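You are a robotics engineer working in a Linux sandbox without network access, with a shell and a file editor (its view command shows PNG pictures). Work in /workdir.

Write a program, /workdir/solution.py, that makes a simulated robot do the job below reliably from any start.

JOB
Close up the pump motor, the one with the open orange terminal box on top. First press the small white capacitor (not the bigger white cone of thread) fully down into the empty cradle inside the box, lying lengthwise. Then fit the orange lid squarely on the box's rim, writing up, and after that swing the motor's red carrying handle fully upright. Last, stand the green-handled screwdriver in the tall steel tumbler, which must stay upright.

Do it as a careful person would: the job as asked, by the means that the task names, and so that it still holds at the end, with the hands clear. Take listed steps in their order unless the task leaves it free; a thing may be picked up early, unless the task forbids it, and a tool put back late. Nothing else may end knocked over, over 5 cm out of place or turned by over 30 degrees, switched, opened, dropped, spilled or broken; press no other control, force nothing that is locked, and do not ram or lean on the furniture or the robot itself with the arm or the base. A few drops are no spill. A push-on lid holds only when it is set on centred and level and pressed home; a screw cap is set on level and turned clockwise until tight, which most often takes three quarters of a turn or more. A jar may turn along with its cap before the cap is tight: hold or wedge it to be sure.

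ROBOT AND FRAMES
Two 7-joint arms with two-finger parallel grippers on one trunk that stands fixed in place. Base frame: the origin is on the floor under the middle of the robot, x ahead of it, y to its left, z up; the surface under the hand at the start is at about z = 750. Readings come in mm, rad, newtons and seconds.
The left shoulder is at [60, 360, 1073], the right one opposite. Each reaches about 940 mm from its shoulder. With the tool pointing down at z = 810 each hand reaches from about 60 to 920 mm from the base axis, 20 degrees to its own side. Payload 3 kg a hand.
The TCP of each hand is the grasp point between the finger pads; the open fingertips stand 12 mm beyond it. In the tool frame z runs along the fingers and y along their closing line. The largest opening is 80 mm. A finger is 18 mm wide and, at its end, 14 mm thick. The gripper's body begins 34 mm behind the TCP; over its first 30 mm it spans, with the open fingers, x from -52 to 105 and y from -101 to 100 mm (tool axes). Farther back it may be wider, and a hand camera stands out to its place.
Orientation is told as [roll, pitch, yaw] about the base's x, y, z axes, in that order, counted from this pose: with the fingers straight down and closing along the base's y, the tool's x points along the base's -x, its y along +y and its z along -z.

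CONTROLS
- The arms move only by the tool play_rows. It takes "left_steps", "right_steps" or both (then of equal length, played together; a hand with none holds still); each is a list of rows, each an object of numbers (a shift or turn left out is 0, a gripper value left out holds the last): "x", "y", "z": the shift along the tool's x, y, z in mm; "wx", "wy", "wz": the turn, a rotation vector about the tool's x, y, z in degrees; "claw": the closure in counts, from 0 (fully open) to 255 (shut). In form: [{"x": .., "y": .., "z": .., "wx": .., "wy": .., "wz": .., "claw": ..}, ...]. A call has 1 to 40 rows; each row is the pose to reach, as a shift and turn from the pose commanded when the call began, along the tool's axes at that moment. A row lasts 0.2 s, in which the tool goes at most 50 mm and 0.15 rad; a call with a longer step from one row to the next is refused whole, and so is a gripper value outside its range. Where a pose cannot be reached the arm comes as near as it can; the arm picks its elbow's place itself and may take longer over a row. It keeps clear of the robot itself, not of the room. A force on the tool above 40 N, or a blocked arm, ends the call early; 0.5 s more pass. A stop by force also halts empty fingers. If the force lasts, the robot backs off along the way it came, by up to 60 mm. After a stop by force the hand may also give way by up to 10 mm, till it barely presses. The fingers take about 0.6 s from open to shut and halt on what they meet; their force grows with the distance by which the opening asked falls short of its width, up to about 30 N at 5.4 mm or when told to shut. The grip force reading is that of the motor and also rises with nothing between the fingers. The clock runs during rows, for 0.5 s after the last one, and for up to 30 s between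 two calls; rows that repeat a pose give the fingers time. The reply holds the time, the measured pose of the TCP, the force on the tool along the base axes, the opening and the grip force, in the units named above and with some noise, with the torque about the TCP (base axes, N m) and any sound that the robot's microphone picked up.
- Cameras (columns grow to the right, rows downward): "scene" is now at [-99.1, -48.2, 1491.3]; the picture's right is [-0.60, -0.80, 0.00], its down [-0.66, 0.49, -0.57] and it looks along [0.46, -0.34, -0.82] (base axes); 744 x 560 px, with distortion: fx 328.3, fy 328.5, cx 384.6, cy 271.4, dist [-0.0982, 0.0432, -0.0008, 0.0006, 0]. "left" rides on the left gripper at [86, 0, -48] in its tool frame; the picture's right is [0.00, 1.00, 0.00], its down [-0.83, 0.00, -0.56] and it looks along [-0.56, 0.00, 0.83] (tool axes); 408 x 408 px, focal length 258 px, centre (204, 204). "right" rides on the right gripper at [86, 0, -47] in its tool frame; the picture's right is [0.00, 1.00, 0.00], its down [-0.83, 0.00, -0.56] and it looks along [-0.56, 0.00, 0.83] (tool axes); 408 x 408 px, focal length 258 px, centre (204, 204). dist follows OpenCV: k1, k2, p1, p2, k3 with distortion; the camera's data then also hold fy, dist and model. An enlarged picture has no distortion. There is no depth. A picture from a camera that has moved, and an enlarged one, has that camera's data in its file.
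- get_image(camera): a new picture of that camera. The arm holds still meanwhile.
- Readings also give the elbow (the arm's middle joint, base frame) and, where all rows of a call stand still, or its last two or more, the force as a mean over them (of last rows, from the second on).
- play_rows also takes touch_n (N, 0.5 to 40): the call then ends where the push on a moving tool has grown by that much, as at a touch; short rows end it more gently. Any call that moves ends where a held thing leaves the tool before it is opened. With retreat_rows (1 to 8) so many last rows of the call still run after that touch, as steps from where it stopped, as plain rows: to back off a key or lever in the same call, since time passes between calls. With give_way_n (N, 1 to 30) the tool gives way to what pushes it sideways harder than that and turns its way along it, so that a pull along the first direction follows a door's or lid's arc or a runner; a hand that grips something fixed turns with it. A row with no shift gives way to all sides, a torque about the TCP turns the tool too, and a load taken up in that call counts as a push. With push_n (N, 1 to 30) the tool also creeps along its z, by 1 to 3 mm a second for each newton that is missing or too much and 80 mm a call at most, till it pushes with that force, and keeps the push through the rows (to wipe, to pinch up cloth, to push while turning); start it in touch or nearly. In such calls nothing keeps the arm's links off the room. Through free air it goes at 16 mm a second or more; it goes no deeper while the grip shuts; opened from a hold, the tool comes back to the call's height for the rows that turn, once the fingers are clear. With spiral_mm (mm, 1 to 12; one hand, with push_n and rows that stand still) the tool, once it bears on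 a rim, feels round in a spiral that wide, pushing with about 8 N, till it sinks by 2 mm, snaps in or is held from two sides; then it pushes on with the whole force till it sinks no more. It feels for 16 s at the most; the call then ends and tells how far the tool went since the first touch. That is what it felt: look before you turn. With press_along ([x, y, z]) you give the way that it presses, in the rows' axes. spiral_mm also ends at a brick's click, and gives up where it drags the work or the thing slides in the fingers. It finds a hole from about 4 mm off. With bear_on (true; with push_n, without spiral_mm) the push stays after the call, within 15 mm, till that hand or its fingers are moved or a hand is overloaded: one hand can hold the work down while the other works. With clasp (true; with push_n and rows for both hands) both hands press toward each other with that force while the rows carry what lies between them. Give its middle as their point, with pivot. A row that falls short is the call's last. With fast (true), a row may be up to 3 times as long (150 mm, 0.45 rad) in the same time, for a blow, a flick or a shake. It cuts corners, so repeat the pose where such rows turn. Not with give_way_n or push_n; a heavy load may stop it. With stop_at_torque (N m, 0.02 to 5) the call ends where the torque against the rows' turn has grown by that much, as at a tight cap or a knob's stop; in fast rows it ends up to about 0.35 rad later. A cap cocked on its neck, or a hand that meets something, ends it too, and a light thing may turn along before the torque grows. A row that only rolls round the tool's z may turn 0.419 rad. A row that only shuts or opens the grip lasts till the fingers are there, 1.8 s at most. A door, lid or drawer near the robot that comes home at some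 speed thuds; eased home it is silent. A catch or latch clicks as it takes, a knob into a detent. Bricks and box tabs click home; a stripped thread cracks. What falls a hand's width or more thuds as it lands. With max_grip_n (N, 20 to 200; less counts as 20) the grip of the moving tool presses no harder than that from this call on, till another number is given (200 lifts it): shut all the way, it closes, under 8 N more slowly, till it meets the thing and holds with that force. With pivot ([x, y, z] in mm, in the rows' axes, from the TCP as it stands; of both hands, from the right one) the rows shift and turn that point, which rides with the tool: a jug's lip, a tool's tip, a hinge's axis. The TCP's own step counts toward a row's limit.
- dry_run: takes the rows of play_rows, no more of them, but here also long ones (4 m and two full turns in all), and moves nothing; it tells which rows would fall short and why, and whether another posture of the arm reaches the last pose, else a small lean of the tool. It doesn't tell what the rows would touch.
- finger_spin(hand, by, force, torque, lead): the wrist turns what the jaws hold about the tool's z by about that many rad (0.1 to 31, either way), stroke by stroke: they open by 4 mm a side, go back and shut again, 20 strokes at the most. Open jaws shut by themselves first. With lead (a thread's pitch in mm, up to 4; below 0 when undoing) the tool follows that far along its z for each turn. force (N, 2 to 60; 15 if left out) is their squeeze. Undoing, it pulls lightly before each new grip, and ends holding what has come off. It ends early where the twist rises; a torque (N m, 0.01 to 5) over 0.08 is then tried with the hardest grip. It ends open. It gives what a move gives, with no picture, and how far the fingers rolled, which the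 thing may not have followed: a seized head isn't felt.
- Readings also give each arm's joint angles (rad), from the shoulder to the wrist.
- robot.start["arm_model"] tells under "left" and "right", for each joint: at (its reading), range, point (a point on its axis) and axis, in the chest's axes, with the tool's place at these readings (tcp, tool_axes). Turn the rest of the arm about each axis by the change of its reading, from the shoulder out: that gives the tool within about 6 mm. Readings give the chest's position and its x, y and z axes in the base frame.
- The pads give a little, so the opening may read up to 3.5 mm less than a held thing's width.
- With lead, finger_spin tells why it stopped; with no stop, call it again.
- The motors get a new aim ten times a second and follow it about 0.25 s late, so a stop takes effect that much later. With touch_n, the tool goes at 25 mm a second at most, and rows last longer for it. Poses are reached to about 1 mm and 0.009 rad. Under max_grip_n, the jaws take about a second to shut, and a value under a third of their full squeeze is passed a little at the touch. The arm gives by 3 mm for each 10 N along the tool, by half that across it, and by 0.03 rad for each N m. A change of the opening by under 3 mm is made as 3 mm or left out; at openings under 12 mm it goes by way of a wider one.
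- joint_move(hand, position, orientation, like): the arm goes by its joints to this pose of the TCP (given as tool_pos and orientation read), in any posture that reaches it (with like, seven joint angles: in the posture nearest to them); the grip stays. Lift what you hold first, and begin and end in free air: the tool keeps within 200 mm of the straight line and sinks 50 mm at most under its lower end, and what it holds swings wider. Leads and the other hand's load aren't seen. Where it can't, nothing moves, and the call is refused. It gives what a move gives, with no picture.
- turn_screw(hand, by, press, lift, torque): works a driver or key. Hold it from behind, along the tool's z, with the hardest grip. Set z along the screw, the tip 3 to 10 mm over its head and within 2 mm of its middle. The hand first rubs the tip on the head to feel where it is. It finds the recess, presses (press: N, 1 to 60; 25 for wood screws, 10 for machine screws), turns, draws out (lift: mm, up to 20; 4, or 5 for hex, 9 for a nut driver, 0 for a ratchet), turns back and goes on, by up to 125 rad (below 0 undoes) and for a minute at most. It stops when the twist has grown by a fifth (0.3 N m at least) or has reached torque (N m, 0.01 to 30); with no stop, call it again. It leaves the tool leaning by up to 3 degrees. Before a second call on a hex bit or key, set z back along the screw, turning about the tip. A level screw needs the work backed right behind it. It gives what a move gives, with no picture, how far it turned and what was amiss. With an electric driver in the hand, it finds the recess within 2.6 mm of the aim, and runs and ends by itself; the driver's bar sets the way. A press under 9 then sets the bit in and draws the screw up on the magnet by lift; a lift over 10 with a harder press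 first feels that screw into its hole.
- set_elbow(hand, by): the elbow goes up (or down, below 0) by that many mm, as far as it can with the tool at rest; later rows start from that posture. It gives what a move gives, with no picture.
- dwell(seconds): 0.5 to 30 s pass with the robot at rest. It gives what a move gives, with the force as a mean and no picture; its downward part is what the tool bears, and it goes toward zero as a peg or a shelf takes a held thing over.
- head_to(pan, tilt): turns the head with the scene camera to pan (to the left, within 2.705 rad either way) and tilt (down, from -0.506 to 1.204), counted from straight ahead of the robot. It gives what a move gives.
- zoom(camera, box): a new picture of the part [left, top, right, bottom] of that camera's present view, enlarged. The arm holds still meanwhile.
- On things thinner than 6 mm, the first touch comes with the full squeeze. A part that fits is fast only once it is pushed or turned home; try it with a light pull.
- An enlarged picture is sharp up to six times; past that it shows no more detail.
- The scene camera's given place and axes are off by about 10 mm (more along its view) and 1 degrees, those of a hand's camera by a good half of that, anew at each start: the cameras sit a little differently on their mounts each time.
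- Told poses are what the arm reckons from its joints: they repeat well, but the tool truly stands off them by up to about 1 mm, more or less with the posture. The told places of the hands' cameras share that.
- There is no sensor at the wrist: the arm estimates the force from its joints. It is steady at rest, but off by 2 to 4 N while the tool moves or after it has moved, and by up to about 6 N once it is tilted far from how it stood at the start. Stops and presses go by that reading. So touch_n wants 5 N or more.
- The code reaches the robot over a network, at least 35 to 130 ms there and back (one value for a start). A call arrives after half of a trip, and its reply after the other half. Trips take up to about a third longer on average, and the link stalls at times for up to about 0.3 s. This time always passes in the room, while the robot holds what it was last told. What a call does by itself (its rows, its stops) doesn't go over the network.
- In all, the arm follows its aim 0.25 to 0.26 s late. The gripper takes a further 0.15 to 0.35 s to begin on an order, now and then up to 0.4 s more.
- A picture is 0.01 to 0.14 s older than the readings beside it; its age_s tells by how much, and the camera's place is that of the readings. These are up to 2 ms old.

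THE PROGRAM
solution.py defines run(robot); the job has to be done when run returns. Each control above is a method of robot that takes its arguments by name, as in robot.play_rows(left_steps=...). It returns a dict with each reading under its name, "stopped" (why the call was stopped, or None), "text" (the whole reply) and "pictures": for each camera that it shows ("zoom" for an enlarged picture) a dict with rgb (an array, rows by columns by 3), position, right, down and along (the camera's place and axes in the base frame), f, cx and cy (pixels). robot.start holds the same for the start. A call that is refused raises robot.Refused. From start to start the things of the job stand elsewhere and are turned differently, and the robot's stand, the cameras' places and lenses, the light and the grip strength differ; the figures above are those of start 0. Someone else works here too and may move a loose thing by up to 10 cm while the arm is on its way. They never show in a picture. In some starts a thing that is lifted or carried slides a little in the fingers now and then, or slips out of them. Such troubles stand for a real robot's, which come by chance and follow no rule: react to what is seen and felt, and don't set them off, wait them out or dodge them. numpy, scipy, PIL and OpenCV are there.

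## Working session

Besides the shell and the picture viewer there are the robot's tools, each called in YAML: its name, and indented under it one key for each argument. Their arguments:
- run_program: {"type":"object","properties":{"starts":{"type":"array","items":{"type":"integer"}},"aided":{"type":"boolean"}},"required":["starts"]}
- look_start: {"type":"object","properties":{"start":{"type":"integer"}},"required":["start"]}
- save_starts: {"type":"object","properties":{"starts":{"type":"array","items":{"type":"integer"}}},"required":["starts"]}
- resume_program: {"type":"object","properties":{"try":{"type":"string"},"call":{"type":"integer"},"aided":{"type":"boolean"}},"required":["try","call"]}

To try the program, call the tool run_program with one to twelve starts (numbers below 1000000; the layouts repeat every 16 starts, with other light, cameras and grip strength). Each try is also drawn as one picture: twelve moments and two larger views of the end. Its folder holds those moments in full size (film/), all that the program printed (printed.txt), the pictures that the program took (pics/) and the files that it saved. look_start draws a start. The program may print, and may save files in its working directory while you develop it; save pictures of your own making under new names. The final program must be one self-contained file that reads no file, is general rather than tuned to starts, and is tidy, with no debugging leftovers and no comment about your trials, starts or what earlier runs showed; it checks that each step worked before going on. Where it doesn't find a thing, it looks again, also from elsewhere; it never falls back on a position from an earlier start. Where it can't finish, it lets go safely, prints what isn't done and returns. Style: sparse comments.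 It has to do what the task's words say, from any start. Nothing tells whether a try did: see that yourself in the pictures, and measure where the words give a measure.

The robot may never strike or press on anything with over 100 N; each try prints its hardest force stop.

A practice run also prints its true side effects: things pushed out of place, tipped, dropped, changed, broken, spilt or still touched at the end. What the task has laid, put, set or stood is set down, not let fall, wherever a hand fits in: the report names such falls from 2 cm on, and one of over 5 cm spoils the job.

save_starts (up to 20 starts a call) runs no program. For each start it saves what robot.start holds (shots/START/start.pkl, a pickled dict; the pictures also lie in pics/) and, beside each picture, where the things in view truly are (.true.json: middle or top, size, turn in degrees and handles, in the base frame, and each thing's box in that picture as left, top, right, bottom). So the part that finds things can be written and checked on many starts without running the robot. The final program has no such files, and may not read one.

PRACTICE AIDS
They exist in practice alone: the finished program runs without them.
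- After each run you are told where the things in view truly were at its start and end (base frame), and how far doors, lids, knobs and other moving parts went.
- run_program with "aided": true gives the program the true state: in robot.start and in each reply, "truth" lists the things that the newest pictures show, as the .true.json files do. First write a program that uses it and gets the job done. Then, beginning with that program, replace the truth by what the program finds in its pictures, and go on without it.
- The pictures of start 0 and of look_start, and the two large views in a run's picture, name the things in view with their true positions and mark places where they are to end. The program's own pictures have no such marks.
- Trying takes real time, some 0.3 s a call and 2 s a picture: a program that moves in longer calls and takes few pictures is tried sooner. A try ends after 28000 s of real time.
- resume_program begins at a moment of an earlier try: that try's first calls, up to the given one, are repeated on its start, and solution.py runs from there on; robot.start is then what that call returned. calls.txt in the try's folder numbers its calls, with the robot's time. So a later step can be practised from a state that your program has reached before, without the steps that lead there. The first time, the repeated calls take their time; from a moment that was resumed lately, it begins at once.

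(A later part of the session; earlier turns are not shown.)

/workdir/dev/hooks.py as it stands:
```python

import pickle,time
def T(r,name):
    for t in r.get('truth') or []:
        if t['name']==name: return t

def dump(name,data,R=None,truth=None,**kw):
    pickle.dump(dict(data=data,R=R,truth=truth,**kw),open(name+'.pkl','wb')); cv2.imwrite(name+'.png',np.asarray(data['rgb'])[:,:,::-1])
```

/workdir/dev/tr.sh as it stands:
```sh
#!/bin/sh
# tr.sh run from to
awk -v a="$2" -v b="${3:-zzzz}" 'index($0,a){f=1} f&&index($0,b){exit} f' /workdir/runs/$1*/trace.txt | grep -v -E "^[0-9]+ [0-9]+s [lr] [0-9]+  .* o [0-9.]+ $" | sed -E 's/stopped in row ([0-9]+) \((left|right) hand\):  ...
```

resume_program:
  try: "026_start128"
  call: 86
  aided: true

```text
start 128: the program ran to its end; ended at 836 s after 311 calls; force stops 0; side effects: box lid on the floor; box lid was dropped, not set down; picture: runs/033_start128/film.png
truly, at the start (base frame, mm): new capacitor middle [585.0, -54.0, 766.0], turned -105.0 degrees; capacitor cradle top [415.0, -182.0, 869.0], turned -79.0 degrees; terminal box lid middle [385.0, -5.0, 763.0], turned -94.0 degrees; terminal box rim top [429.0, -179.0, 902.0], turned -79.0 degrees; carrying handle middle [486.0, -168.0, 862.0], turned to -110.0 degrees (shut -110.0, open 0.0); green screwdriver middle [750.0, -239.0, 760.0], turned -90.0 degrees; steel tumbler middle [383.0, -504.0, 807.0], turned 90.0 degrees; pump motor middle [433.0, -197.0, 826.0], turned -79.0 degrees; lid screw middle [424.0, -362.0, 753.0], turned -68.0 degrees; lid screw middle [400.0, -355.0, 753.0], turned 2.0 degrees; thick cotton string middle [399.0, -392.0, 752.0]; white thread middle [366.0, -403.0, 751.0]; pliers handle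 middle [502.0, -321.0, 756.0], turned to -0.0 degrees (shut 0.0, open 30.0); red pliers middle [522.0, -337.0, 756.0], turned -151.0 degrees; white thread cone middle [578.0, -397.0, 777.0], turned -69.0 degrees; teal wire middle [547.0, -354.0, 760.0]
truly, at the end (base frame, mm): new capacitor middle [415.0, -182.0, 886.0], turned -79.0 degrees; capacitor cradle top [415.0, -182.0, 869.0], turned -79.0 degrees; terminal box rim top [429.0, -179.0, 902.0], turned -79.0 degrees; carrying handle middle [486.0, -168.0, 862.0], turned to -110.0 degrees (shut -110.0, open 0.0); green screwdriver middle [750.0, -239.0, 760.0], turned -90.0 degrees; steel tumbler middle [383.0, -504.0, 807.0], turned 90.0 degrees; 14 mm wrench socket middle [449.0, -693.0, 764.0], turned 129.0 degrees; steel gear middle [463.0, -653.0, 760.0], turned -90.0 degrees; round tin middle [475.0, -672.0, 766.0], turned -90.0 degrees; yellow screwdriver middle [488.0, -760.0, 762.0], turned 3.0 degrees; 17 mm wrench socket middle [493.0, -696.0, 766.0], turned 37.0 degrees; 12 mm wrench socket middle [509.0, -660.0, 769.0], turned -90.0 degrees; combination spanner middle [478.0, -504.0, 754.0], turned -107.0 degrees; rewound stator middle [615.0, -655.0, 801.0], turned -90.0 degrees; long tie bolt middle [464.0, -468.0, 753.0], turned -126.0 degrees; thin wire offcut middle [484.0, -470.0, 757.0]
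truly, parts that move: carrying handle turns from -110 (shut) to 0 (open) degrees: -110 at the start, -110 to -110 on the way, -110 at the end; pliers handle turns from 0 (shut) to 30 (open) degrees: -0 at the start, -0 to -0 on the way, -0 at the end; motor fan turns from 0 (shut) to 360 (open) degrees: -0 at the start, -0 to -0 on the way, -0 at the end; cooler motor shaft turns from 0 (shut) to 360 (open) degrees: -0 at the start, -0 to -0 on the way, -0 at the end; tester dial turns from 0 (shut) to 110 (open) degrees: 0 at the start, 0 to 0 on the way, 0 at the end
fit_lid: no room to grip the lid
fit_lid: the grip closed to 0 mm
fit_lid: the grip closed to 0 mm
fit_lid: the grip closed to 0 mm
```

resume_program:
  try: "021_start43"
  call: 94
  aided: true

```text
start 43: the program ran to its end; ended at 391 s after 119 calls; force stops 0; side effects: box lid tipped; picture: runs/034_start43/film.png
truly, at the start (base frame, mm): new capacitor middle [750.0, 18.0, 766.0], turned -90.0 degrees; capacitor cradle top [565.0, -132.0, 869.0], turned -79.0 degrees; terminal box lid middle [545.0, 28.0, 763.0], turned 14.0 degrees; terminal box rim top [579.0, -129.0, 902.0], turned -79.0 degrees; carrying handle middle [636.0, -118.0, 862.0], turned to -110.0 degrees (shut -110.0, open 0.0); green screwdriver middle [900.0, -189.0, 760.0], turned -90.0 degrees; steel tumbler middle [535.0, -405.0, 807.0], turned 9.0 degrees; motor fan middle [566.0, -60.0, 812.0], turned to 0.0 degrees (shut 0.0, open 360.0); 13 mm steel nut middle [530.0, 145.0, 753.0], turned -90.0 degrees; casing bolt middle [546.0, 161.0, 753.0], turned 124.0 degrees; rusty casing bolt middle [564.0, 173.0, 753.0], turned 90.0 degrees; white thread middle [516.0, -353.0, 751.0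]; thick cotton string middle [549.0, -342.0, 752.0]; casing bolt middle [596.0, 202.0, 753.0], turned -34.0 degrees; pump motor middle [583.0, -148.0, 826.0], turned -79.0 degrees; black motor cable middle [645.0, -94.0, 809.0]
truly, at the end (base frame, mm): new capacitor middle [565.0, -133.0, 886.0], turned -83.0 degrees; capacitor cradle top [565.0, -132.0, 869.0], turned -79.0 degrees; terminal box lid middle [785.0, 147.0, 770.0], turned -178.0 degrees; terminal box rim top [579.0, -129.0, 902.0], turned -79.0 degrees; carrying handle middle [636.0, -118.0, 862.0], turned to -110.0 degrees (shut -110.0, open 0.0); green screwdriver middle [900.0, -189.0, 760.0], turned -90.0 degrees; steel tumbler middle [535.0, -405.0, 807.0], turned 9.0 degrees
truly, parts that move: carrying handle turns from -110 (shut) to 0 (open) degrees: -110 at the start, -110 to -110 on the way, -110 at the end; motor fan turns from 0 (shut) to 360 (open) degrees: 0 at the start, -0.5 to 0 on the way, -0.5 at the end; pliers handle turns from 0 (shut) to 30 (open) degrees: -0 at the start, -0 to -0 on the way, -0 at the end
fit_lid: no room to turn the lid over
fit_lid: no room to turn the lid over
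fit_lid: no room to turn the lid over
fit_lid: no room to turn the lid over
```

```bash
cd /workdir; dev/tr.sh 033 "> take_lid" | head -30;  dev/tr.sh 034 "> take_lid" | head -30
```

```text
> take_lid
> find lid
< find ([398,115.1,777],113.6,57) cpu 1.8
choose right cost 4.1 gap 18 links 26 slack 277 yaw 114 [-0.14  0.31 -0.94] [365.4,89.9,769.5] cpu 2.5
42 248s r 9 {'touch_n': 6} [366.4,89.9,774.9] F [-1.1,-1.2,3.3] o 28.4 STOP9 
43 250s r 1  [366.2,90.5,776.9] F [-2,-3.6,9.3] o 7.1  lid [398,117,772,113,179]
44 255s r 24  [442.6,53.8,855.9] F [-6.8,0.4,-5.7] o 7.1  lid [480,64,843,126,92] inhand [-9.8,-38.3,10.1]
45 259s r 17 {'touch_n': 8} [442.6,53.6,817.2] F [-5.2,-0.2,-4.5] o 7.1 STOP15 lid [481,64,804,113,93] inhand [-10.1,-39.3,10.4]
46 262s r 16  [427.2,90.6,815.5] F [-6.6,-2,17.8] o 7.1  lid [466,100,807,-52,84] inhand [-5.4,-39.3,9.8]
47 264s r 1  [427.9,91.1,815.8] F [-5.7,-0.3,-5.3] o 24.1  lid [480,68,763,109,180]
> find lid
< find ([481,66.5,777],108.9,659) cpu 0.9
choose left cost 3.1 gap 18 links 26 slack 191 yaw 109 [-0.11  0.32 -0.94] [522.1,70,769.5] cpu 3.9
64 302s l 8 {'touch_n': 6} [521.7,69.8,768.9] F [-1.7,-3.7,2] o 27.9 
66 309s l 25  [535.4,32.2,856.6] F [-2.5,2.2,3.3] o 6.5  lid [501,11,845,-83,88] inhand [-7.4,39.4,12.8]
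67 313s l 17 {'touch_n': 8} [535.6,32.7,816.9] F [-1.8,3.1,4.3] o 6.5 STOP16 lid [501,11,806,-88,88] inhand [-6.6,39.7,12.9]
68 317s l 16  [523.3,69.2,812.7] F [-3,0.9,20.2] o 6.6  lid [490,45,807,-77,73] inhand [-1.2,39.3,13.3]
69 319s l 1  [523.2,69.2,812.6] F [-0.7,1.7,3.5] o 24.7  lid [488,49,805,-73,66]
70 323s l 17  [496,143.5,833.2] F [-0.7,-1.3,3.7] o 24.7  lid [476,100,805,-60,66]
> find lid
71 329s l 27  [332.2,639.8,1138.8] F [-1.6,0.5,0.8] o 24.7  thud lid [466,189,770,81,176]
< find ([466.1,187.9,777],80.5,948) cpu 1.6
choose left cost 3.2 gap 18 links 26 slack 395 yaw -100 [-0.06 -0.34 -0.94] [428.3,204.4,769.5] cpu 2.1
90 364s l 8 {'touch_n': 6} [428.5,204.9,774] F [-1.8,-1.4,2.6] o 27.5 STOP8 
92 371s l 25  [467.1,251.1,856.3] F [-1.8,-3.4,2.4] o 7.1  lid [500,230,848,65,95] inhand [-5.9,38.8,7.4]
93 375s l 17 {'touch_n': 8} [466.1,252,815.1] F [-0.9,-0.9,6.2] o 7.1 STOP16 lid [499,231,807,67,95] inhand [-5.8,38.7,7.6]
94 379s l 16  [442.4,222.8,812.1] F [-6,8.4,33.2] o 7.1  lid [476,202,806,122,91] inhand [-4,39.1,7.2]
95 381s l 1  [442.3,223.1,812.9] F [-0.7,-3.5,1.9] o 24.1  lid [509,234,777,33,164]
96 385s l 17  [392.6,159.3,831.2] F [0.1,0.1,3.8] o 24.1  lid [508,234,777,32,166]
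> find lid
> take_lid
> find lid
< find ([503.4,48.1,777],121.7,521) cpu 1.5
choose left cost 6.9 gap 13 links 26 slack 323 yaw -58 [ 0.18 -0.29 -0.94] [464.1,35.6,769.5] cpu 1.2
42 244s l 9 {'touch_n': 6} [463.7,35.7,768.9] F [-0.9,-0.4,2.1] o 27.6 
43 245s l 1  [463.6,35.7,769.4] F [-0.8,0.2,1.9] o 7.2  lid [503,48,764,-58,180]
44 253s l 38  [629.7,152.6,856] F [-2.2,1.2,0.6] o 7.2  lid [656,123,845,-163,92] inhand [-7.6,39,10.5]
45 257s l 17 {'touch_n': 8} [630.4,153.2,815.3] F [-2.4,3.1,2.6] o 7.2 STOP17 lid [657,124,805,-153,92] inhand [-7,38.8,10.7]
46 260s l 16  [598.3,134.1,813.9] F [-1.8,7.1,27.9] o 7.2  lid [626,105,806,26,85] inhand [-4.7,39.3,10.5]
47 262s l 1  [598.2,134.1,813.9] F [-1.8,3.1,0.2] o 24.2  lid [684,143,766,-147,177]
> find lid
< find ([682.1,141.2,777],33.3,557) cpu 1.7
choose left cost 4.5 gap 18 links 26 slack 54 yaw -147 [-0.29 -0.19 -0.94] [712.5,113.3,769.5] cpu 1.1
68 301s l 8 {'touch_n': 6} [712.6,113.1,769.2] F [1,-1,1] o 28.3 
69 302s l 1  [712.5,113.3,770] F [0.7,-0.7,1.7] o 7.2  lid [684,142,764,-146,180]
70 308s l 26  [734,104,856.6] F [-3.6,2.4,1.8] o 7.2  lid [739,144,847,-157,92] inhand [-6.1,-39.7,10.2]
71 312s l 17 {'touch_n': 8} [734.2,104.5,813.4] F [-2.2,2.2,1.5] o 7.2 STOP17 lid [739,145,805,-177,92] inhand [-5.4,-40.1,9.9]
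72 315s l 16  [697.9,101.1,812.8] F [2.3,2,22] o 7.2  lid [704,142,806,9,87] inhand [-3.5,-40.5,10.2]
73 317s l 1  [698.4,100.6,812.6] F [-1.3,1.7,1.1] o 24.2  lid [785,147,770,-178,176]
> find lid
< find ([783.6,145.2,777],1.4,831) cpu 0.7
choose None cpu 0.2
# fit_lid: no room to turn the lid over
> withdraw
> take_lid
> find lid
< find ([783.8,145.3,777],1.5,824) cpu 0.6
choose None cpu 0.3
# fit_lid: no room to turn the lid over
> withdraw
```

```bash
cd /workdir; ls; wc -l src/*.py; cat dev/mk.sh; cat src/p1_core.py
```

```text
__pycache__
dev
pics
runs
shots
solution.py
src
start0
tab.py
  371 src/p1_core.py
   44 src/p2_motor.py
  105 src/p3_cam.py
   89 src/p4_see.py
  310 src/p5_things.py
  208 src/p6_plan.py
  212 src/p7_look.py
  493 src/p8_job.py
 1832 total
#!/bin/sh
cd /workdir; if [ "$1" = final ]; then cat src/p*.py > solution.py; else cat src/p*.py dev/hooks.py dev/trace.py $@ > solution.py; fi; python -m py_compile solution.py && wc -l solution.py
"""Close up the pump motor: capacitor, lid, handle; then stand the screwdriver in the tumbler."""
import collections
import contextlib
import copy
import heapq
import itertools
import math

import cv2
import numpy as np
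from scipy.optimize import least_squares
from scipy.spatial import cKDTree
from scipy.spatial.transform import Rotation

TABLE = 750.0
RIM = TABLE + 152
CRUISE = RIM + 105
EX, EY, UP = np.eye(3)
DOWN = np.diag([-1.0, 1.0, -1.0])
CAMERA_AT = np.array([86.0, 0.0, -48.0])
CAMERA_ALONG = np.array([-0.5623, 0.0, 0.827])
CAMERA_TILT = 34.2
CRAMPED = 450.0


class Failed(Exception):
    pass


class Dropped(Failed):
    pass


# ---------------------------------------------------------------- geometry

def norm(v):
    return float(np.linalg.norm(v))


def unit(v):
    return v / norm(v)


def cross_matrix(a):
    return np.array([[0, -a[2], a[1]], [a[2], 0, -a[0]], [-a[1], a[0], 0]])


def from_rotvec(w):
    angle = norm(w)
    if angle < 1e-6:
        return np.eye(3) + cross_matrix(w)
    k = cross_matrix(w / angle)
    return np.eye(3) + math.sin(angle) * k + (1 - math.cos(angle)) * k @ k


def to_rotvec(R):
    v = np.array([R[2, 1] - R[1, 2], R[0, 2] - R[2, 0], R[1, 0] - R[0, 1]]) / 2
    sine, cosine = norm(v), (np.trace(R) - 1) / 2
    if sine < 1e-4:
        return v if cosine > 0 else Rotation.from_matrix(R).as_rotvec()
    return v * math.atan2(sine, cosine) / sine


def turn(axis, degrees):
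    return from_rotvec(math.radians(degrees) * np.asarray(axis, float))


def heading(degrees):
    return turn(UP, degrees)[:, 0]


def bearing(v):
    return math.degrees(math.atan2(v[1], v[0]))


def wrap(degrees, period=360):
    return (degrees + period / 2) % period - period / 2


def tool(yaw, pitch=0.0, roll=0.0):
    """Tool axes. The camera sits opposite the heading; a positive pitch points the fingers toward it."""
    return turn(UP, yaw) @ turn(EX, roll) @ turn(EY, pitch) @ DOWN


def swing_twist(R):
    axis = np.cross(-UP, R[:, 2])
    swing = axis * math.atan2(norm(axis), -R[2, 2]) / max(norm(axis), 1e-9)
    return swing, bearing(-from_rotvec(-swing) @ R[:, 0])


def densify(start, poses, step, angle=0.12):
    path = []
    for (p0, R0), (p1, R1) in zip([start] + poses, poses):
        w = to_rotvec(R0.T @ R1)
        n = max(1, math.ceil(max(norm(p1 - p0) / step, norm(w) / angle)))
        path += [(p0 + (p1 - p0) * i / n, R0 @ from_rotvec(w * i / n)) for i in range(1, n + 1)]
    return path


def lattice(xs, ys, zs):
    return np.array(list(itertools.product(xs, ys, zs)), float)


# The hand as blocks (low and high corner) in the tool frame: body, sensor block, camera, wrist.
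BODY = np.array([[[-17, -92, -60], [17, 92, -36]], [[-22, -101, -112], [22, 101, -48]],
                 [[-53, -19, -82], [0, 19, -44]], [[20, -6, -100], [85, 6, -65]], [[76, -15, -80], [110, 15, -47]],
                 [[-46, -46, -240], [46, 46, -106]], [[-30, -92, -155], [30, 92, -106]]], float)
BODY_CORNERS = np.vstack([lattice(*block.T) for block in BODY])


def finger_blocks(width):
    half = width / 2
    one = np.array([[[-9, half, -3], [9, half + 14, 12]], [[-11, half + 4, -36], [11, half + 28, -14]]])
    return np.vstack([one, np.sort(one * [1, -1, 1], axis=1)])


def fingertip_depth(R, width):
    """How far the lowest corner of the fingers lies under the TCP."""
    return -float((lattice([-9, 9], [-width / 2 - 14, width / 2 + 14], [12]) @ R[2]).min())


def clearance(p, R, width, cloud):
    """The least gap between the hand and a cloud of points or the bench. Fingers may come 8 mm closer."""
    gap = min(p[2] + (BODY_CORNERS @ R[2]).min() - TABLE - 6, 30)
    q = (cloud - p) @ R
    q = q[(np.abs(q - [28, 0, -114]) < [112, 131, 156]).all(1)]
    for blocks, grace in ((BODY, 0), (finger_blocks(width), 8)):
        for low, high in blocks:
            d = np.maximum(low - q, q - high)
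            gap = (np.linalg.norm(np.maximum(d, 0), axis=1) + np.minimum(d.max(1), 0) + grace).min(initial=gap)
    return float(gap)


def block_cloud(low, high):
    counts = np.ceil((np.array(high) - low) / 7).astype(int) + 1
    points = lattice(*[np.linspace(a, b, n) for a, b, n in zip(low, high, counts)])
    return points[((points == low) | (points == high)).any(1)]


def drum_cloud(radius, start, end):
    """Surface points of a cylinder round the x axis."""
    def ring(x, r):
        angles = np.linspace(0, 2 * math.pi, int(r) + 4, endpoint=False)
        return np.c_[np.full(len(angles), x), r * np.cos(angles), r * np.sin(angles)]

    return np.vstack([ring(x, radius) for x in np.arange(start, end, 8)]
                     + [ring(x, r) for x in (start, end) for r in np.arange(radius, 0, -9)])


# ---------------------------------------------------------------- arms

class Chain:
    """Kinematics of one arm."""

    def __init__(self, start, side):
        model, chest = start['arm_model'][side], np.array(start['chest position'])
        self.zero = np.array(model['at'])
        self.low, self.high = np.array(model['range']).T + [[0.1], [-0.1]]
        self.low[3], self.low[5] = 0.56, -0.3
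        self.points = np.array(model['point']) + chest
        self.axes = np.array([unit(np.array(a)) for a in model['axis']])
        self.tcp = np.array(model['tcp']) + chest
        self.R = Rotation.from_matrix(np.array(model['tool_axes']).T).as_matrix()

    def forward(self, q):
        R, t = np.eye(3), np.zeros(3)
        points, axes = np.empty((7, 3)), np.empty((7, 3))
        for i in range(7):
            points[i], axes[i] = R @ self.points[i] + t, R @ self.axes[i]
            R = R @ from_rotvec(self.axes[i] * (q[i] - self.zero[i]))
            t = points[i] - R @ self.points[i]
        return R @ self.tcp + t, R @ self.R, points, axes

    def inverse(self, p, R, q, rounds=25):
        for _ in range(rounds):
            x, Q, points, axes = self.forward(q)
            error = np.r_[(p - x) / 300, to_rotvec(R @ Q.T)]
            size = norm(error)
            if size < 2e-3:
                return q
            error *= min(1, 0.4 / size)
            J = np.vstack([np.cross(axes, x - points).T / 300, axes.T])
            for _ in range(2):
                step = J.T @ np.linalg.solve(J @ J.T + (2e-4 + 0.02 * min(size, 0.4)) * np.eye(6), error)
                out = (q + step < self.low) | (q + step > self.high)
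                if not out.any():
                    break
                part = np.where(out, np.clip(q + step, self.low, self.high) - q, 0)
                error, q = error - J @ part, q + part
                J[:, out] = 0
            q = np.clip(q + step, self.low, self.high)
        return None

    def follow(self, q, start, poses):
        """The joint angles along a path, or None where the arm can't follow it."""
        postures = []
        for p, R in densify(start, poses, 70, 0.3):
            last, q = q, self.inverse(p, R, q)
            if q is None or np.abs(q - last).max() > 0.9:
                return None
            postures.append(q)
        return postures

    def links(self, q):
        """Centres and radii of balls that cover forearm and wrist."""
        p, R, points, axes = self.forward(q)
        forearm = np.linspace(points[4], points[3], 7)
        plates = [forearm[:3] + side * axes[5] for side in (70, -70)]
        return np.vstack([forearm, p - 207 * R[:, 2]] + plates), np.r_[[58] * 8, [42] * 6]


class Arm:
    def __init__(self, robot, side, state):
        self.robot, self.side, self.state = robot, side, state
        self.chain = Chain(robot.start, side)
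        self.shoulder = self.chain.points[0]
        self.aim = self.pose
        self.doubt = np.diag([0.3] * 3 + [1e-5] * 3)
        self.berth = np.array([330, math.copysign(640, self.shoulder[1]), CRUISE + 130])
        self.mount = None
        self.drop_load()

    def drop_load(self):
        """A load is known by the opening, its outermost points in the tool frame and the pose it was taken at."""
        self.load, self.carried, self.taken_at = None, np.zeros((1, 3)), None

    def reading(self, name):
        return np.array(self.state[f'{self.side}_{name}'], float)

    @property
    def pose(self):
        return self.reading('tool_pos'), Rotation.from_euler('xyz', self.reading('orientation')).as_matrix() @ DOWN

    @property
    def yaw(self):
        return swing_twist(self.aim[1])[1]

    @property
    def joints(self):
        return self.reading('joint angles')

    @property
    def opening(self):
        return float(self.reading('opening'))

    @property
    def twisted(self):
        return not self.load and abs(self.joints[2]) > 0.8

    def rows(self, path):
        p0, R0 = self.aim
        return [dict(zip(('x', 'y', 'z', 'wx', 'wy', 'wz'),
                         map(float, np.r_[R0.T @ (p - p0), np.degrees(to_rotvec(R0.T @ R))]))) for p, R in path]

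    def track(self, path, stopped, yielding):
        """Rows count from the commanded pose, which is not reported: filter it from the readings."""
        p, R = self.pose
        start, self.aim = self.aim, path[-1]
        noise = np.diag([0.4] * 3 + [2e-5] * 3)
        if stopped:
            self.aim = min(densify(start, path, 0.3, 0.002),
                           key=lambda a: norm(a[0] - p) + 60 * norm(to_rotvec(a[1].T @ R)))
        F = np.eye(6)
        F[:3, 3:] = -cross_matrix(self.aim[0] - start[0])
        self.doubt = F @ self.doubt @ F.T + noise * (1.0 if stopped or yielding else 0.02)
        miss = np.r_[p - self.aim[0], to_rotvec(R @ self.aim[1].T)]
        if yielding or norm(miss[:3]) > 5 or norm(miss[3:]) > 0.04:
            self.aim, self.doubt = (p, R), noise * 4
        elif norm(self.reading('force')) < 7:
            gain = self.doubt @ np.linalg.inv(self.doubt + noise)
            change = gain @ miss
            self.aim = self.aim[0] + change[:3], from_rotvec(change[3:]) @ self.aim[1]
            self.doubt = self.doubt - gain @ self.doubt

    def play(self, poses, step=35, angle=0.12, width=None, **options):
        """Go through the poses on straight lines. True if a touch or a force ended the move."""
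        path = densify(self.aim, poses, step, angle)
        while path:
            count = min(len(path), 40)
            while norm(to_rotvec(self.aim[1].T @ path[count - 1][1])) > 2.6:
                count -= 1
            part, path = path[:count], path[count:]
            rows = self.rows(part)
            if width is not None:
                rows = [dict(row, claw=int(np.clip(round(255 * (1 - width / 80)), 0, 255))) for row in rows]
            reply = self.robot.play_rows(**{f'{self.side}_steps': rows}, **options)
            self.state.update(reply)
            self.track(part, reply['stopped'], 'push_n' in options)
            if self.load and self.opening < self.load - 6:
                self.drop_load()
                raise Dropped('it slipped out of the fingers')
            if reply['stopped']:
                return True
        return False

    def move(self, p, R=None, **options):
        return self.play([(np.array(p, float), self.aim[1] if R is None else R)], **options)

    def shift(self, by, **options):
        return self.move(self.aim[0] + by, **options)

    def feel(self, p, R=None, touch=6, step=3):
        return self.move(p, R, step=step, touch_n=touch)

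    def set_width(self, width):
        self.drop_load()
        self.move(self.aim[0], width=width)

    def slack(self, p, R):
        """How much farther the arm could stretch at this pose."""
        q = (self.shoulder - p) @ R
        return 716 - math.hypot(math.hypot(q[0], q[1]) - 88, q[2] + 207)

    def routes(self, start, goal):
        """Ways from pose to pose above everything on the bench, with the wrist turning either way."""
        def raised(p, R):
            lowest = p[2] + min((np.vstack([BODY_CORNERS, self.carried]) @ R[2]).min(), -15)
            p = p + UP * max(0, CRUISE - 15 - lowest)
            slack = self.slack(p, R)
            return p + heading(bearing(self.shoulder - p)) * (np.clip(slack, 4, CRAMPED) - slack), R

        (p0, R0), (p1, R1) = raised(*start), raised(*goal)
        (s0, yaw0), (s1, yaw1) = swing_twist(R0), swing_twist(R1)
        short = wrap(yaw1 - yaw0)
        for twist in (short, short - math.copysign(360, short)):
            n = 1 + int(max(abs(twist) / 35, norm(s1 - s0) / 0.4))
            middle = [raised(p0 + (p1 - p0) * t, from_rotvec(s0 + (s1 - s0) * t) @ tool(yaw0 + twist * t))
                      for t in np.arange(1, n) / n]
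            yield [(p0, R0)] + middle + [(p1, R1), goal]

    def plan(self, legs, ways=2):
        """The route to the first leg and the joint angles all along the way, or None if out of reach."""
        if min(self.slack(*pose) for leg in legs for pose in leg) < 0:
            return None
        q, here, first, postures = self.joints, self.aim, None, []
        for leg in legs:
            for route in itertools.islice(self.routes(here, leg[0]), ways):
                found = self.chain.follow(q, here, route + leg[1:])
                if found:
                    break
            else:
                return None
            q, here, first = found[-1], leg[-1], first or route
            postures += found
        return first, postures

    def travel(self, p, R, step=35, width=None):
        plan = self.plan([[(p, R)]])
        if plan is None:
            raise Failed(f'the {self.side} arm finds no way')
        route = plan[0]
        if norm((p - self.aim[0])[:2]) < 5 and norm(to_rotvec(self.aim[1].T @ R)) < 0.05:
            route = []
        if self.play(route + [(p, R)], step=step, width=width):
            raise Failed(f'the {self.side} arm was stopped on its way')
        if norm(self.pose[0] - p) > 2.5:
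            self.move(p, R, step=10)
        if norm(self.pose[0] - p) > 4 or norm(to_rotvec(self.pose[1].T @ R)) > 0.04:
            raise Failed(f'the {self.side} arm falls short')

    def park(self, p):
        if norm(self.aim[0] - p) > 10:
            if self.plan([[(p, tool(0))]]):
                self.travel(p, tool(0), step=35 if self.load else 45)
            else:
                self.feel([*self.aim[0][:2], p[2]], touch=20, step=5)
        if norm(self.aim[0] - p) > 10 or self.twisted:
            swing = math.radians(bearing(p - self.shoulder))
            self.state.update(self.robot.joint_move(hand=self.side, position=p.tolist(), orientation=[0, 0, 0],
                                                    like=[swing, -0.5, 0, 2.4, 0, 1.2, swing]))
            self.aim = self.pose
```

```bash
cd /workdir; cat src/p8_job.py | head -420
```

```text
# ---------------------------------------------------------------- the job

CRADLE_V, CAPACITOR_SEATED = -14.3, -16.0
RETRY_COST = 60


class Job(Station):
    def __init__(self, robot):
        super().__init__(robot)
        self.last_seen, self.blocked, self.doubted = {}, [], []
        self.overhead, self.driver_hold = None, None

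    def locate(self, kind):
        thing, clutter, self.overhead = self.find(kind, self.last_seen.get(kind.name))
        self.last_seen[kind.name] = thing.centre
        return thing, np.vstack([clutter, self.motor.cloud()])

    def choose(self, options, cloud, least=3):
        """Poses where the hand has met something unseen come last."""
        def retried(option):
            p, R = option['legs'][0][1]
            return any(norm(p - q) < 7 and norm(np.cross(R[:, 1], Q[:, 1])) < 0.3 for q, Q in self.blocked)

        return choose((dict(option, cost=option['cost'] + RETRY_COST * retried(option)) for option in options), cloud, least)

    def approach(self, option):
        arm = self.use(option['arm'])
        arm.travel(*option['legs'][0][0], width=option['width'])
        return arm

    def recheck(self, arm, kind, thing):
        """The small correction from a last look; none where two searches in a row agree against that look."""
        picture = self.snap(arm)
        seen, share = fit_lying(picture, kind.paint(picture.rgb), kind.body, thing)
        print(f'recheck {share:.2f} {(seen.centre - thing.centre).round(1)} {seen.yaw - thing.yaw:.1f}')
        if share >= kind.share and norm(seen.centre - thing.centre) < 6 and abs(seen.yaw - thing.yaw) < 5:
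            return seen.centre - thing.centre
        if any(norm(thing.centre - centre) < 3 for centre in self.doubted):
            return np.zeros(3)
        self.doubted.append(thing.centre)
        raise Failed(f'the {kind.name} is not where it was seen')

    def descend(self, arm, p, short=1.5):
        """True if the hand has touched something, at most that much short of p."""
        touched = arm.feel(p, step=5)
        if touched and norm(arm.pose[0] - p) > short:
            self.blocked.append((p, arm.aim[1]))
            raise Failed('something is in the way of the hand')
        return touched

    def grip(self, arm, low, high, carried=None):
        arm.set_width(0)
        if not low < arm.opening < high:
            raise Failed(f'the grip closed to {arm.opening:.0f} mm')
        arm.load = arm.opening
        if carried is not None:
            arm.carried, arm.taken_at = carried, arm.aim

    def touch(self, arm, p):
        """Set the fingertips lightly on a top that they should meet with the TCP at p; gives how much higher it is."""
        arm.move(p + 24 * UP, step=15)
        if not arm.feel(p - 5 * UP):
            raise Failed('the fingers met nothing')
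        self.press(arm, 8, 3)
        return arm.pose[0][2] - p[2]

    def press(self, arm, force, rows=7):
        arm.play([arm.aim] * rows, push_n=force)

    def capacitor_slide(self, arm, origin, axes):
        """How far it has slid between the pads, in the base frame."""
        picture, (p, R) = self.snap(arm), arm.pose

        def place(by):
            return p + R @ slid(origin, by), R @ turn(EY, by[2]) @ axes

        by, share = fit_outline(picture, paleness(picture.rgb), CAPACITOR_BODY, place, np.zeros(3),
                                (10, 6, 3.5, 2), (0.1, 10, 0.1, 1))
        print(f'in hand {by.round(1)} share {share:.2f}')
        return R @ (slid(origin, by) - origin) * (share > 0.3)

    def drag(self, arm, by, degrees=0.0, force=8):
        p, R = arm.aim
        arm.play([(p, R), (p + by, turn(UP, degrees) @ R)], step=2, angle=0.05, push_n=force)

    def attempt(self, step, tries):
        for _ in range(tries):
            try:
                step()
                return True
            except (Failed, self.robot.Refused) as trouble:
                print(f'{step.__name__}: {trouble}')
            try:
                self.withdraw()
            except (Failed, self.robot.Refused) as trouble:
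                print(f'withdrawing: {trouble}')
        return False

    def withdraw(self):
        """Put back what the hand holds, let go and get clear."""
        arm = self.active
        if arm is None:
            return
        if arm.taken_at:
            p, R = arm.taken_at
            with contextlib.suppress(Dropped):
                arm.travel(p + 110 * UP + 20 * heading(bearing(arm.shoulder - p)), R)
                if not arm.feel(p + 50 * UP, touch=10, step=5):
                    arm.feel(p - 2 * UP, touch=10, step=5)
        if arm.opening < 74:
            arm.set_width(arm.opening + (10 if arm.opening < 60 else 5))
        p, R = arm.aim
        if p[2] < CRUISE - 20:
            arm.feel(p - 45 * R[:, 2], touch=15, step=5)
        if not arm.plan([[arm.aim]]):
            self.park(arm)

    def finish(self):
        for arm in self.arms:
            if arm.load:
                self.use(arm)
                self.withdraw()
        self.use(None)

    # ------------------------------------------------------------ capacitor

    def fit_capacitor(self):
        arm = self.active
        capacitor = self.capacitor_in_box(arm) if CAPACITOR.name in self.last_seen else None
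        if capacitor is None:
            arm, side, pitch = self.take_capacitor()
            self.lay_capacitor(arm, side, pitch)
        self.seat_capacitor(arm)

    def capacitor_in_box(self, arm):
        centre = self.motor.at(0, CRADLE_V, CAPACITOR_SEATED)
        arm = self.go_over(centre, 215, arm)
        return see_capacitor(self.snap(arm, centre, 80), centre, 45, centre[2])

    def take_capacitor(self):
        thing, cloud = self.locate(CAPACITOR)
        middle = thing.centre + CAPACITOR_BLADES / 2 * heading(thing.yaw)
        option = self.choose(capacitor_grips(self.arms, self.motor, middle, thing.yaw), cloud)
        if option is None:
            raise Failed('no room to grip the capacitor')
        arm = self.approach(option)
        p, R = option['legs'][0][1]
        p = p + self.recheck(arm, CAPACITOR, thing)
        arm.move(p + 35 * UP)
        self.descend(arm, p)
        self.grip(arm, 56, 68, lattice([-16, 16], [0], [21]))
        arm.shift(40 * UP, step=8)
        return arm, option['side'], option['pitch']

    def lay_capacitor(self, arm, side, pitch):
        motor = self.motor
        arm.travel(motor.at(0, 0, CRUISE - RIM + 40), tool(motor.yaw + side, pitch))
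        self.sight_box(arm)
        R, p = tool(motor.yaw + side, pitch), motor.at(-0.5, CRADLE_V, 0.5)
        arm.travel(p + 40 * UP, R)
        off = self.capacitor_slide(arm, R.T @ (-5 * UP - CAPACITOR_BLADES / 2 * motor.u), R.T @ motor.axes) @ motor.v
        if abs(off) > 4:
            p = p - np.clip(off, -8, 2.5) * motor.v
        arm.move(p + 22 * UP)
        self.descend(arm, p, short=3)
        arm.set_width(arm.opening + 4)
        arm.feel(p + 30 * UP, touch=12, step=5)

    def seat_capacitor(self, arm):
        motor = self.motor
        cradle, pressed = motor.at(0, CRADLE_V, CAPACITOR_SEATED), False
        for n in range(5):
            thing = self.capacitor_in_box(arm)
            if thing is None:
                raise Failed('the capacitor is not in the box')
            u, v, _ = (thing.centre - cradle) @ motor.axes
            askew = wrap(thing.yaw - motor.yaw, 180)
            print(f'capacitor u {u:.1f} v {v:.1f} askew {askew:.1f}')
            if pressed and abs(v) < 3 and abs(askew) < 6:
                return
            top = thing.centre + (CAPACITOR_RADIUS + 12) * UP
            self.level_hand(arm, top, [motor.yaw + 90, motor.yaw - 90], 22)
            if self.touch(arm, top) > 1.5 or abs(v) > 3 or abs(askew) > 3:
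                # Blades that lie on the contacts come free when it is eased away from them.
                self.drag(arm, -(u + 4.5 + 1.3 * n) * motor.u - v * motor.v, -askew)
            self.press(arm, 28)
            print(f'height {arm.pose[0][2] - top[2]:.1f}')
            pressed = arm.pose[0][2] - top[2] < 1.5
            arm.shift(45 * UP, step=15)
        raise Failed('the capacitor is not down in its cradle')

    def level_hand(self, arm, p, yaws, width):
        """Bring the hand over p with its fingers straight down."""
        for yaw in sorted(yaws, key=lambda yaw: abs(wrap(yaw - arm.yaw))):
            if arm.plan([[(p + 50 * UP, tool(yaw)), (p, tool(yaw))]]):
                arm.travel(p + 50 * UP, tool(yaw), width=width)
                return
        raise Failed('out of reach')

    # ------------------------------------------------------------ lid

    def fit_lid(self):
        arm = self.active
        if not self.motor.lid_on:
            arm, option = self.take_lid()
            self.lay_lid(arm, option['legs'][1][1][1])
        self.seat_lid(arm)

    def take_lid(self):
        for _ in range(5):
            thing, cloud = self.locate(LID)
            if thing.centre[2] > TABLE:
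                self.turn_lid_over(thing, cloud)
                continue
            option = self.choose(lid_grips(self.arms, self.motor, *thing), cloud, 8)
            if option:
                break
            self.twist_lid(thing, cloud)
        else:
            raise Failed('no room to grip the lid')
        arm = self.approach(option)
        p, R = option['legs'][0][1]
        p, outward = p + self.recheck(arm, LID, thing), -3 * heading(option['yaw'])
        arm.move(p + outward + 30 * UP)
        if self.descend(arm, p + outward, short=12):
            p[2] = arm.pose[0][2] + 2
        arm.move(p, step=3)
        self.grip(arm, 50, 59, lattice([-104, 8], [-43, 43], [21]))
        arm.shift(40 * UP, step=5)
        return arm, option

    def turn_lid_over(self, thing, cloud):
        option = self.choose(lid_turnings(self.arms, self.motor, *thing, cloud), cloud)
        if option is None:
            raise Failed('no room to turn the lid over')
        arm = self.approach(option)
        _, (p, R), lifted, turned, *arc, clear = option['legs'][0]
        arm.move(p + 40 * UP)
        self.descend(arm, p, short=14)
        self.grip(arm, 2, 13, lattice([-70, 70], [-85, 85], [20]))
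        arm.play([lifted, turned], step=8)
        arm.feel(arc[0][0] - 10 * UP, touch=8)
        high = (arm.aim[0] - arc[0][0])[2] - 1
        arm.play([(q + high * UP, Q) for q, Q in arc], step=3)
        arm.set_width(24)
        arm.play([clear], step=5)

    def twist_lid(self, thing, cloud):
        option = choose(lid_twists(self.arms, self.motor, *thing, cloud), cloud)
        if option is None:
            raise Failed('no room to grip the lid')
        arm = self.approach(option)
        _, (p, R), *rest = option['legs'][0]
        self.recheck(arm, LID, thing)
        arm.move(p + 15 * UP)
        if not arm.feel(p - 4 * UP) or arm.pose[0][2] > p[2] + 5:
            raise Failed('the fingers missed the lid')
        sink = (arm.aim[0][2] - p[2]) * UP
        arm.play([arm.aim] * 2 + [(q + sink, Q) for q, Q in rest], step=3, angle=0.07, push_n=10)
        arm.shift(40 * UP, step=15)

    def lay_lid(self, arm, R):
        motor = self.motor
        arm.travel(motor.at(0, 0, CRUISE - RIM + 40), R)
        self.sight_box(arm)
        R = turn(UP, wrap(motor.yaw - swing_twist(R)[1], 180)) @ R
        p = motor.at(0, 0, 20.5 - LID_LIP) - 51 * heading(swing_twist(R)[1])
        arm.travel(p + 45 * UP, R)
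        arm.feel(p - 1.5 * UP, step=5)
        arm.set_width(66)
        motor.lid_on = True
        arm.move(arm.aim[0] + 40 * UP - 4 * heading(swing_twist(R)[1]), step=10)

    def seat_lid(self, arm):
        motor = self.motor
        foot, pressed = motor.at(0, 0, -LID_LIP), False
        for _ in range(5):
            lid = self.sight_holes(arm, foot[2] + LID_FLANGE)
            if lid is None:
                raise Failed('the lid is not to be seen on the box')
            off, askew = (lid.centre - foot) * [1, 1, 0], wrap(lid.yaw - motor.yaw, 180)
            print(f'lid off {(off @ motor.axes).round(1)} askew {askew:.1f}')
            if pressed and np.abs(off @ motor.axes).max() < 2.2 and abs(askew) < 2:
                return
            top = foot + off + (LID_TOP + 12) * UP
            self.level_hand(arm, top, motor.yaw + np.array([90, -90, 0, 180]), 40)
            before = self.touch(arm, top)
            # Rubbed to and fro, it drops in; if its lip has not caught, it stays off centre.
            p, R = arm.aim
            rubs = [(0, 0, 0), (3.5, 0, 2), (-3.5, 0, -2), (0, 0, 0), (0, 3.5, 0), (0, -3.5, 0), (0, 0, 0), (5, 0, 0)]
            arm.play([(p - off + u * motor.u + v * motor.v, turn(UP, twist - askew) @ R) for u, v, twist in rubs],
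                     step=2, angle=0.03, push_n=8)
            pressed = arm.pose[0][2] - top[2] < 1.5
            print(f'lid height {before:.1f} {arm.pose[0][2] - top[2]:.1f}')
            if pressed:
                arm.shift(2 * UP)
                self.press(arm, 22)
            arm.shift(40 * UP, step=15)
        raise Failed('the lid does not sit squarely')

    # ------------------------------------------------------------ handle

    def sight_handle(self):
        motor, arm = self.motor, self.free_arm()
        for distance, slant in ((270, 12), (300, 30)):
            pictures = []
            for v in (120, -30):
                along_bar = motor.yaw + (0 if abs(wrap(arm.yaw - motor.yaw)) < 90 else 180)
                self.go_over(motor.at(0, v), distance, arm, along_bar, slant)
                pictures.append(self.snap(arm, motor.at(0, 25), 120))
            angle = handle_angle(pictures, motor)
            print('handle angle', angle)
            if angle is not None:
                motor.handle = max(angle, 0) if angle < HANDLE_FOLDED - 11 else HANDLE_FOLDED
                return
        raise Failed('the handle is not to be seen')

    def raise_handle(self):
        for _ in range(3):
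            self.sight_handle()
            if self.motor.handle < 3.5:
                return
            self.swing_handle()
        raise Failed('the handle does not stay upright')

    def handle_grip(self, arms, motor):
        return self.choose(handle_grips(arms, motor), motor.cloud(handle=False), 6)

    def swing_handle(self, goal=0):
        motor = self.motor
        option = self.handle_grip([arm for arm in self.arms if not arm.load], motor)
        if option is None:
            raise Failed('no room to grip the handle')
        arm = self.approach(dict(option, width=min(27 + (HANDLE_FOLDED - motor.handle) / 4, 40)))
        p, R = handle_pose(motor, motor.handle, option)
        arm.move(p - 22 * R[:, 2])
        self.descend(arm, p, short=4)
        self.grip(arm, 9, 24)
        sweep = np.linspace(motor.handle, max(goal - 2, 7), 2 + int((motor.handle - goal) / 4.4))
        ease = np.arange(min(motor.handle, 7), -4, -1)
        if not arm.play([handle_pose(motor, a, option) for a in sweep], step=6, touch_n=18) and goal == 0:
            arm.play([handle_pose(motor, a, option) for a in ease], touch_n=9)
        arm.set_width(30)
        motor.handle = goal
        arm.shift(-50 * arm.aim[1][:, 2], step=12)

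    # ------------------------------------------------------------ screwdriver

    def locate_driver(self):
        thing, cloud = self.locate(DRIVER)
        return thing, cloud, list(driver_grips(self.arms, *thing, wires_by(self.overhead, thing)))

    def choose_driver_grip(self, grips, cloud):
        """None where raking it nearer promises more."""
        option = self.choose(grips, cloud)
        return None if option and option['cost'] > RETRY_COST and best_slack(grips) < 20 else option

    def ready_driver(self):
        """Where the upright handle would bar the long reach to it, one hand takes it and the other does the handle."""
        motor = self.motor
        for _ in range(5):
            thing, cloud, grips = self.locate_driver()
            if self.choose_driver_grip(grips, np.vstack([cloud, motor.with_handle(0).cloud()])):
                return
            option = self.choose_driver_grip(grips, cloud)
            if option is None:
                self.rake_driver(thing, cloud, grips)
            elif self.handle_grip([self.other(option['arm'])], motor):
                self.take_driver(thing, option)
                return
            elif motor.handle > HANDLE_AJAR:
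                self.swing_handle(HANDLE_AJAR)
            else:
                return

    def driver_grip(self):
        for _ in range(4):
            thing, cloud, grips = self.locate_driver()
            option = self.choose_driver_grip(grips, cloud)
            if option:
                return thing, option
            self.rake_driver(thing, cloud, grips)
        raise Failed('the screwdriver is out of reach')

    def rake_driver(self, thing, cloud, grips):
        slack = best_slack(grips)
        if slack > 20:
            raise Failed('no room to grip the screwdriver')
        option = self.choose(driver_rakes(self.arms, *thing, np.clip(18 - slack, 12, 32)), cloud, 0)
        if option is None:
            raise Failed('the screwdriver is out of reach')
        arm = self.approach(option)
        p = option['legs'][0][1][0] + self.recheck(arm, DRIVER, thing)
        arm.move(p + 18 * UP)
        self.descend(arm, p - 4 * option['on_top'] * UP, short=9 if option['on_top'] else 5)
        print('rake', slack, p, arm.pose[0], option['on_top'])
        if option['on_top']:
            self.press(arm, 6, 3)
        p = arm.aim[0]
        for part in np.arange(1, 7) / 6:
            arm.move(p + part * option['pull'], step=3, width=option['width'] - part * option['closing'])
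        arm.set_width(arm.opening + 6)
        arm.shift(30 * UP, step=5)

    def take_driver(self, thing, option):
        arm = self.approach(option)
        shift = self.recheck(arm, DRIVER, thing)
        _, (p, R), *away = option['legs'][0]
        arm.move(p + shift + 30 * UP)
        self.descend(arm, p + shift, short=3)
        origin, axes = R.T @ (thing.centre + shift - arm.aim[0]) * [1, 0, 1], R.T @ turn(UP, thing.yaw)
        self.driver_hold = origin, axes
        self.grip(arm, 16, 27, np.array([origin + DRIVER_TIP * axes[:, 0]]))
        if arm.play([(q + shift, Q) for q, Q in away], step=5, touch_n=12):
            raise Failed('the screwdriver is caught')
        arm.taken_at = p + shift + away[1][0] - away[0][0], R
        return arm
```

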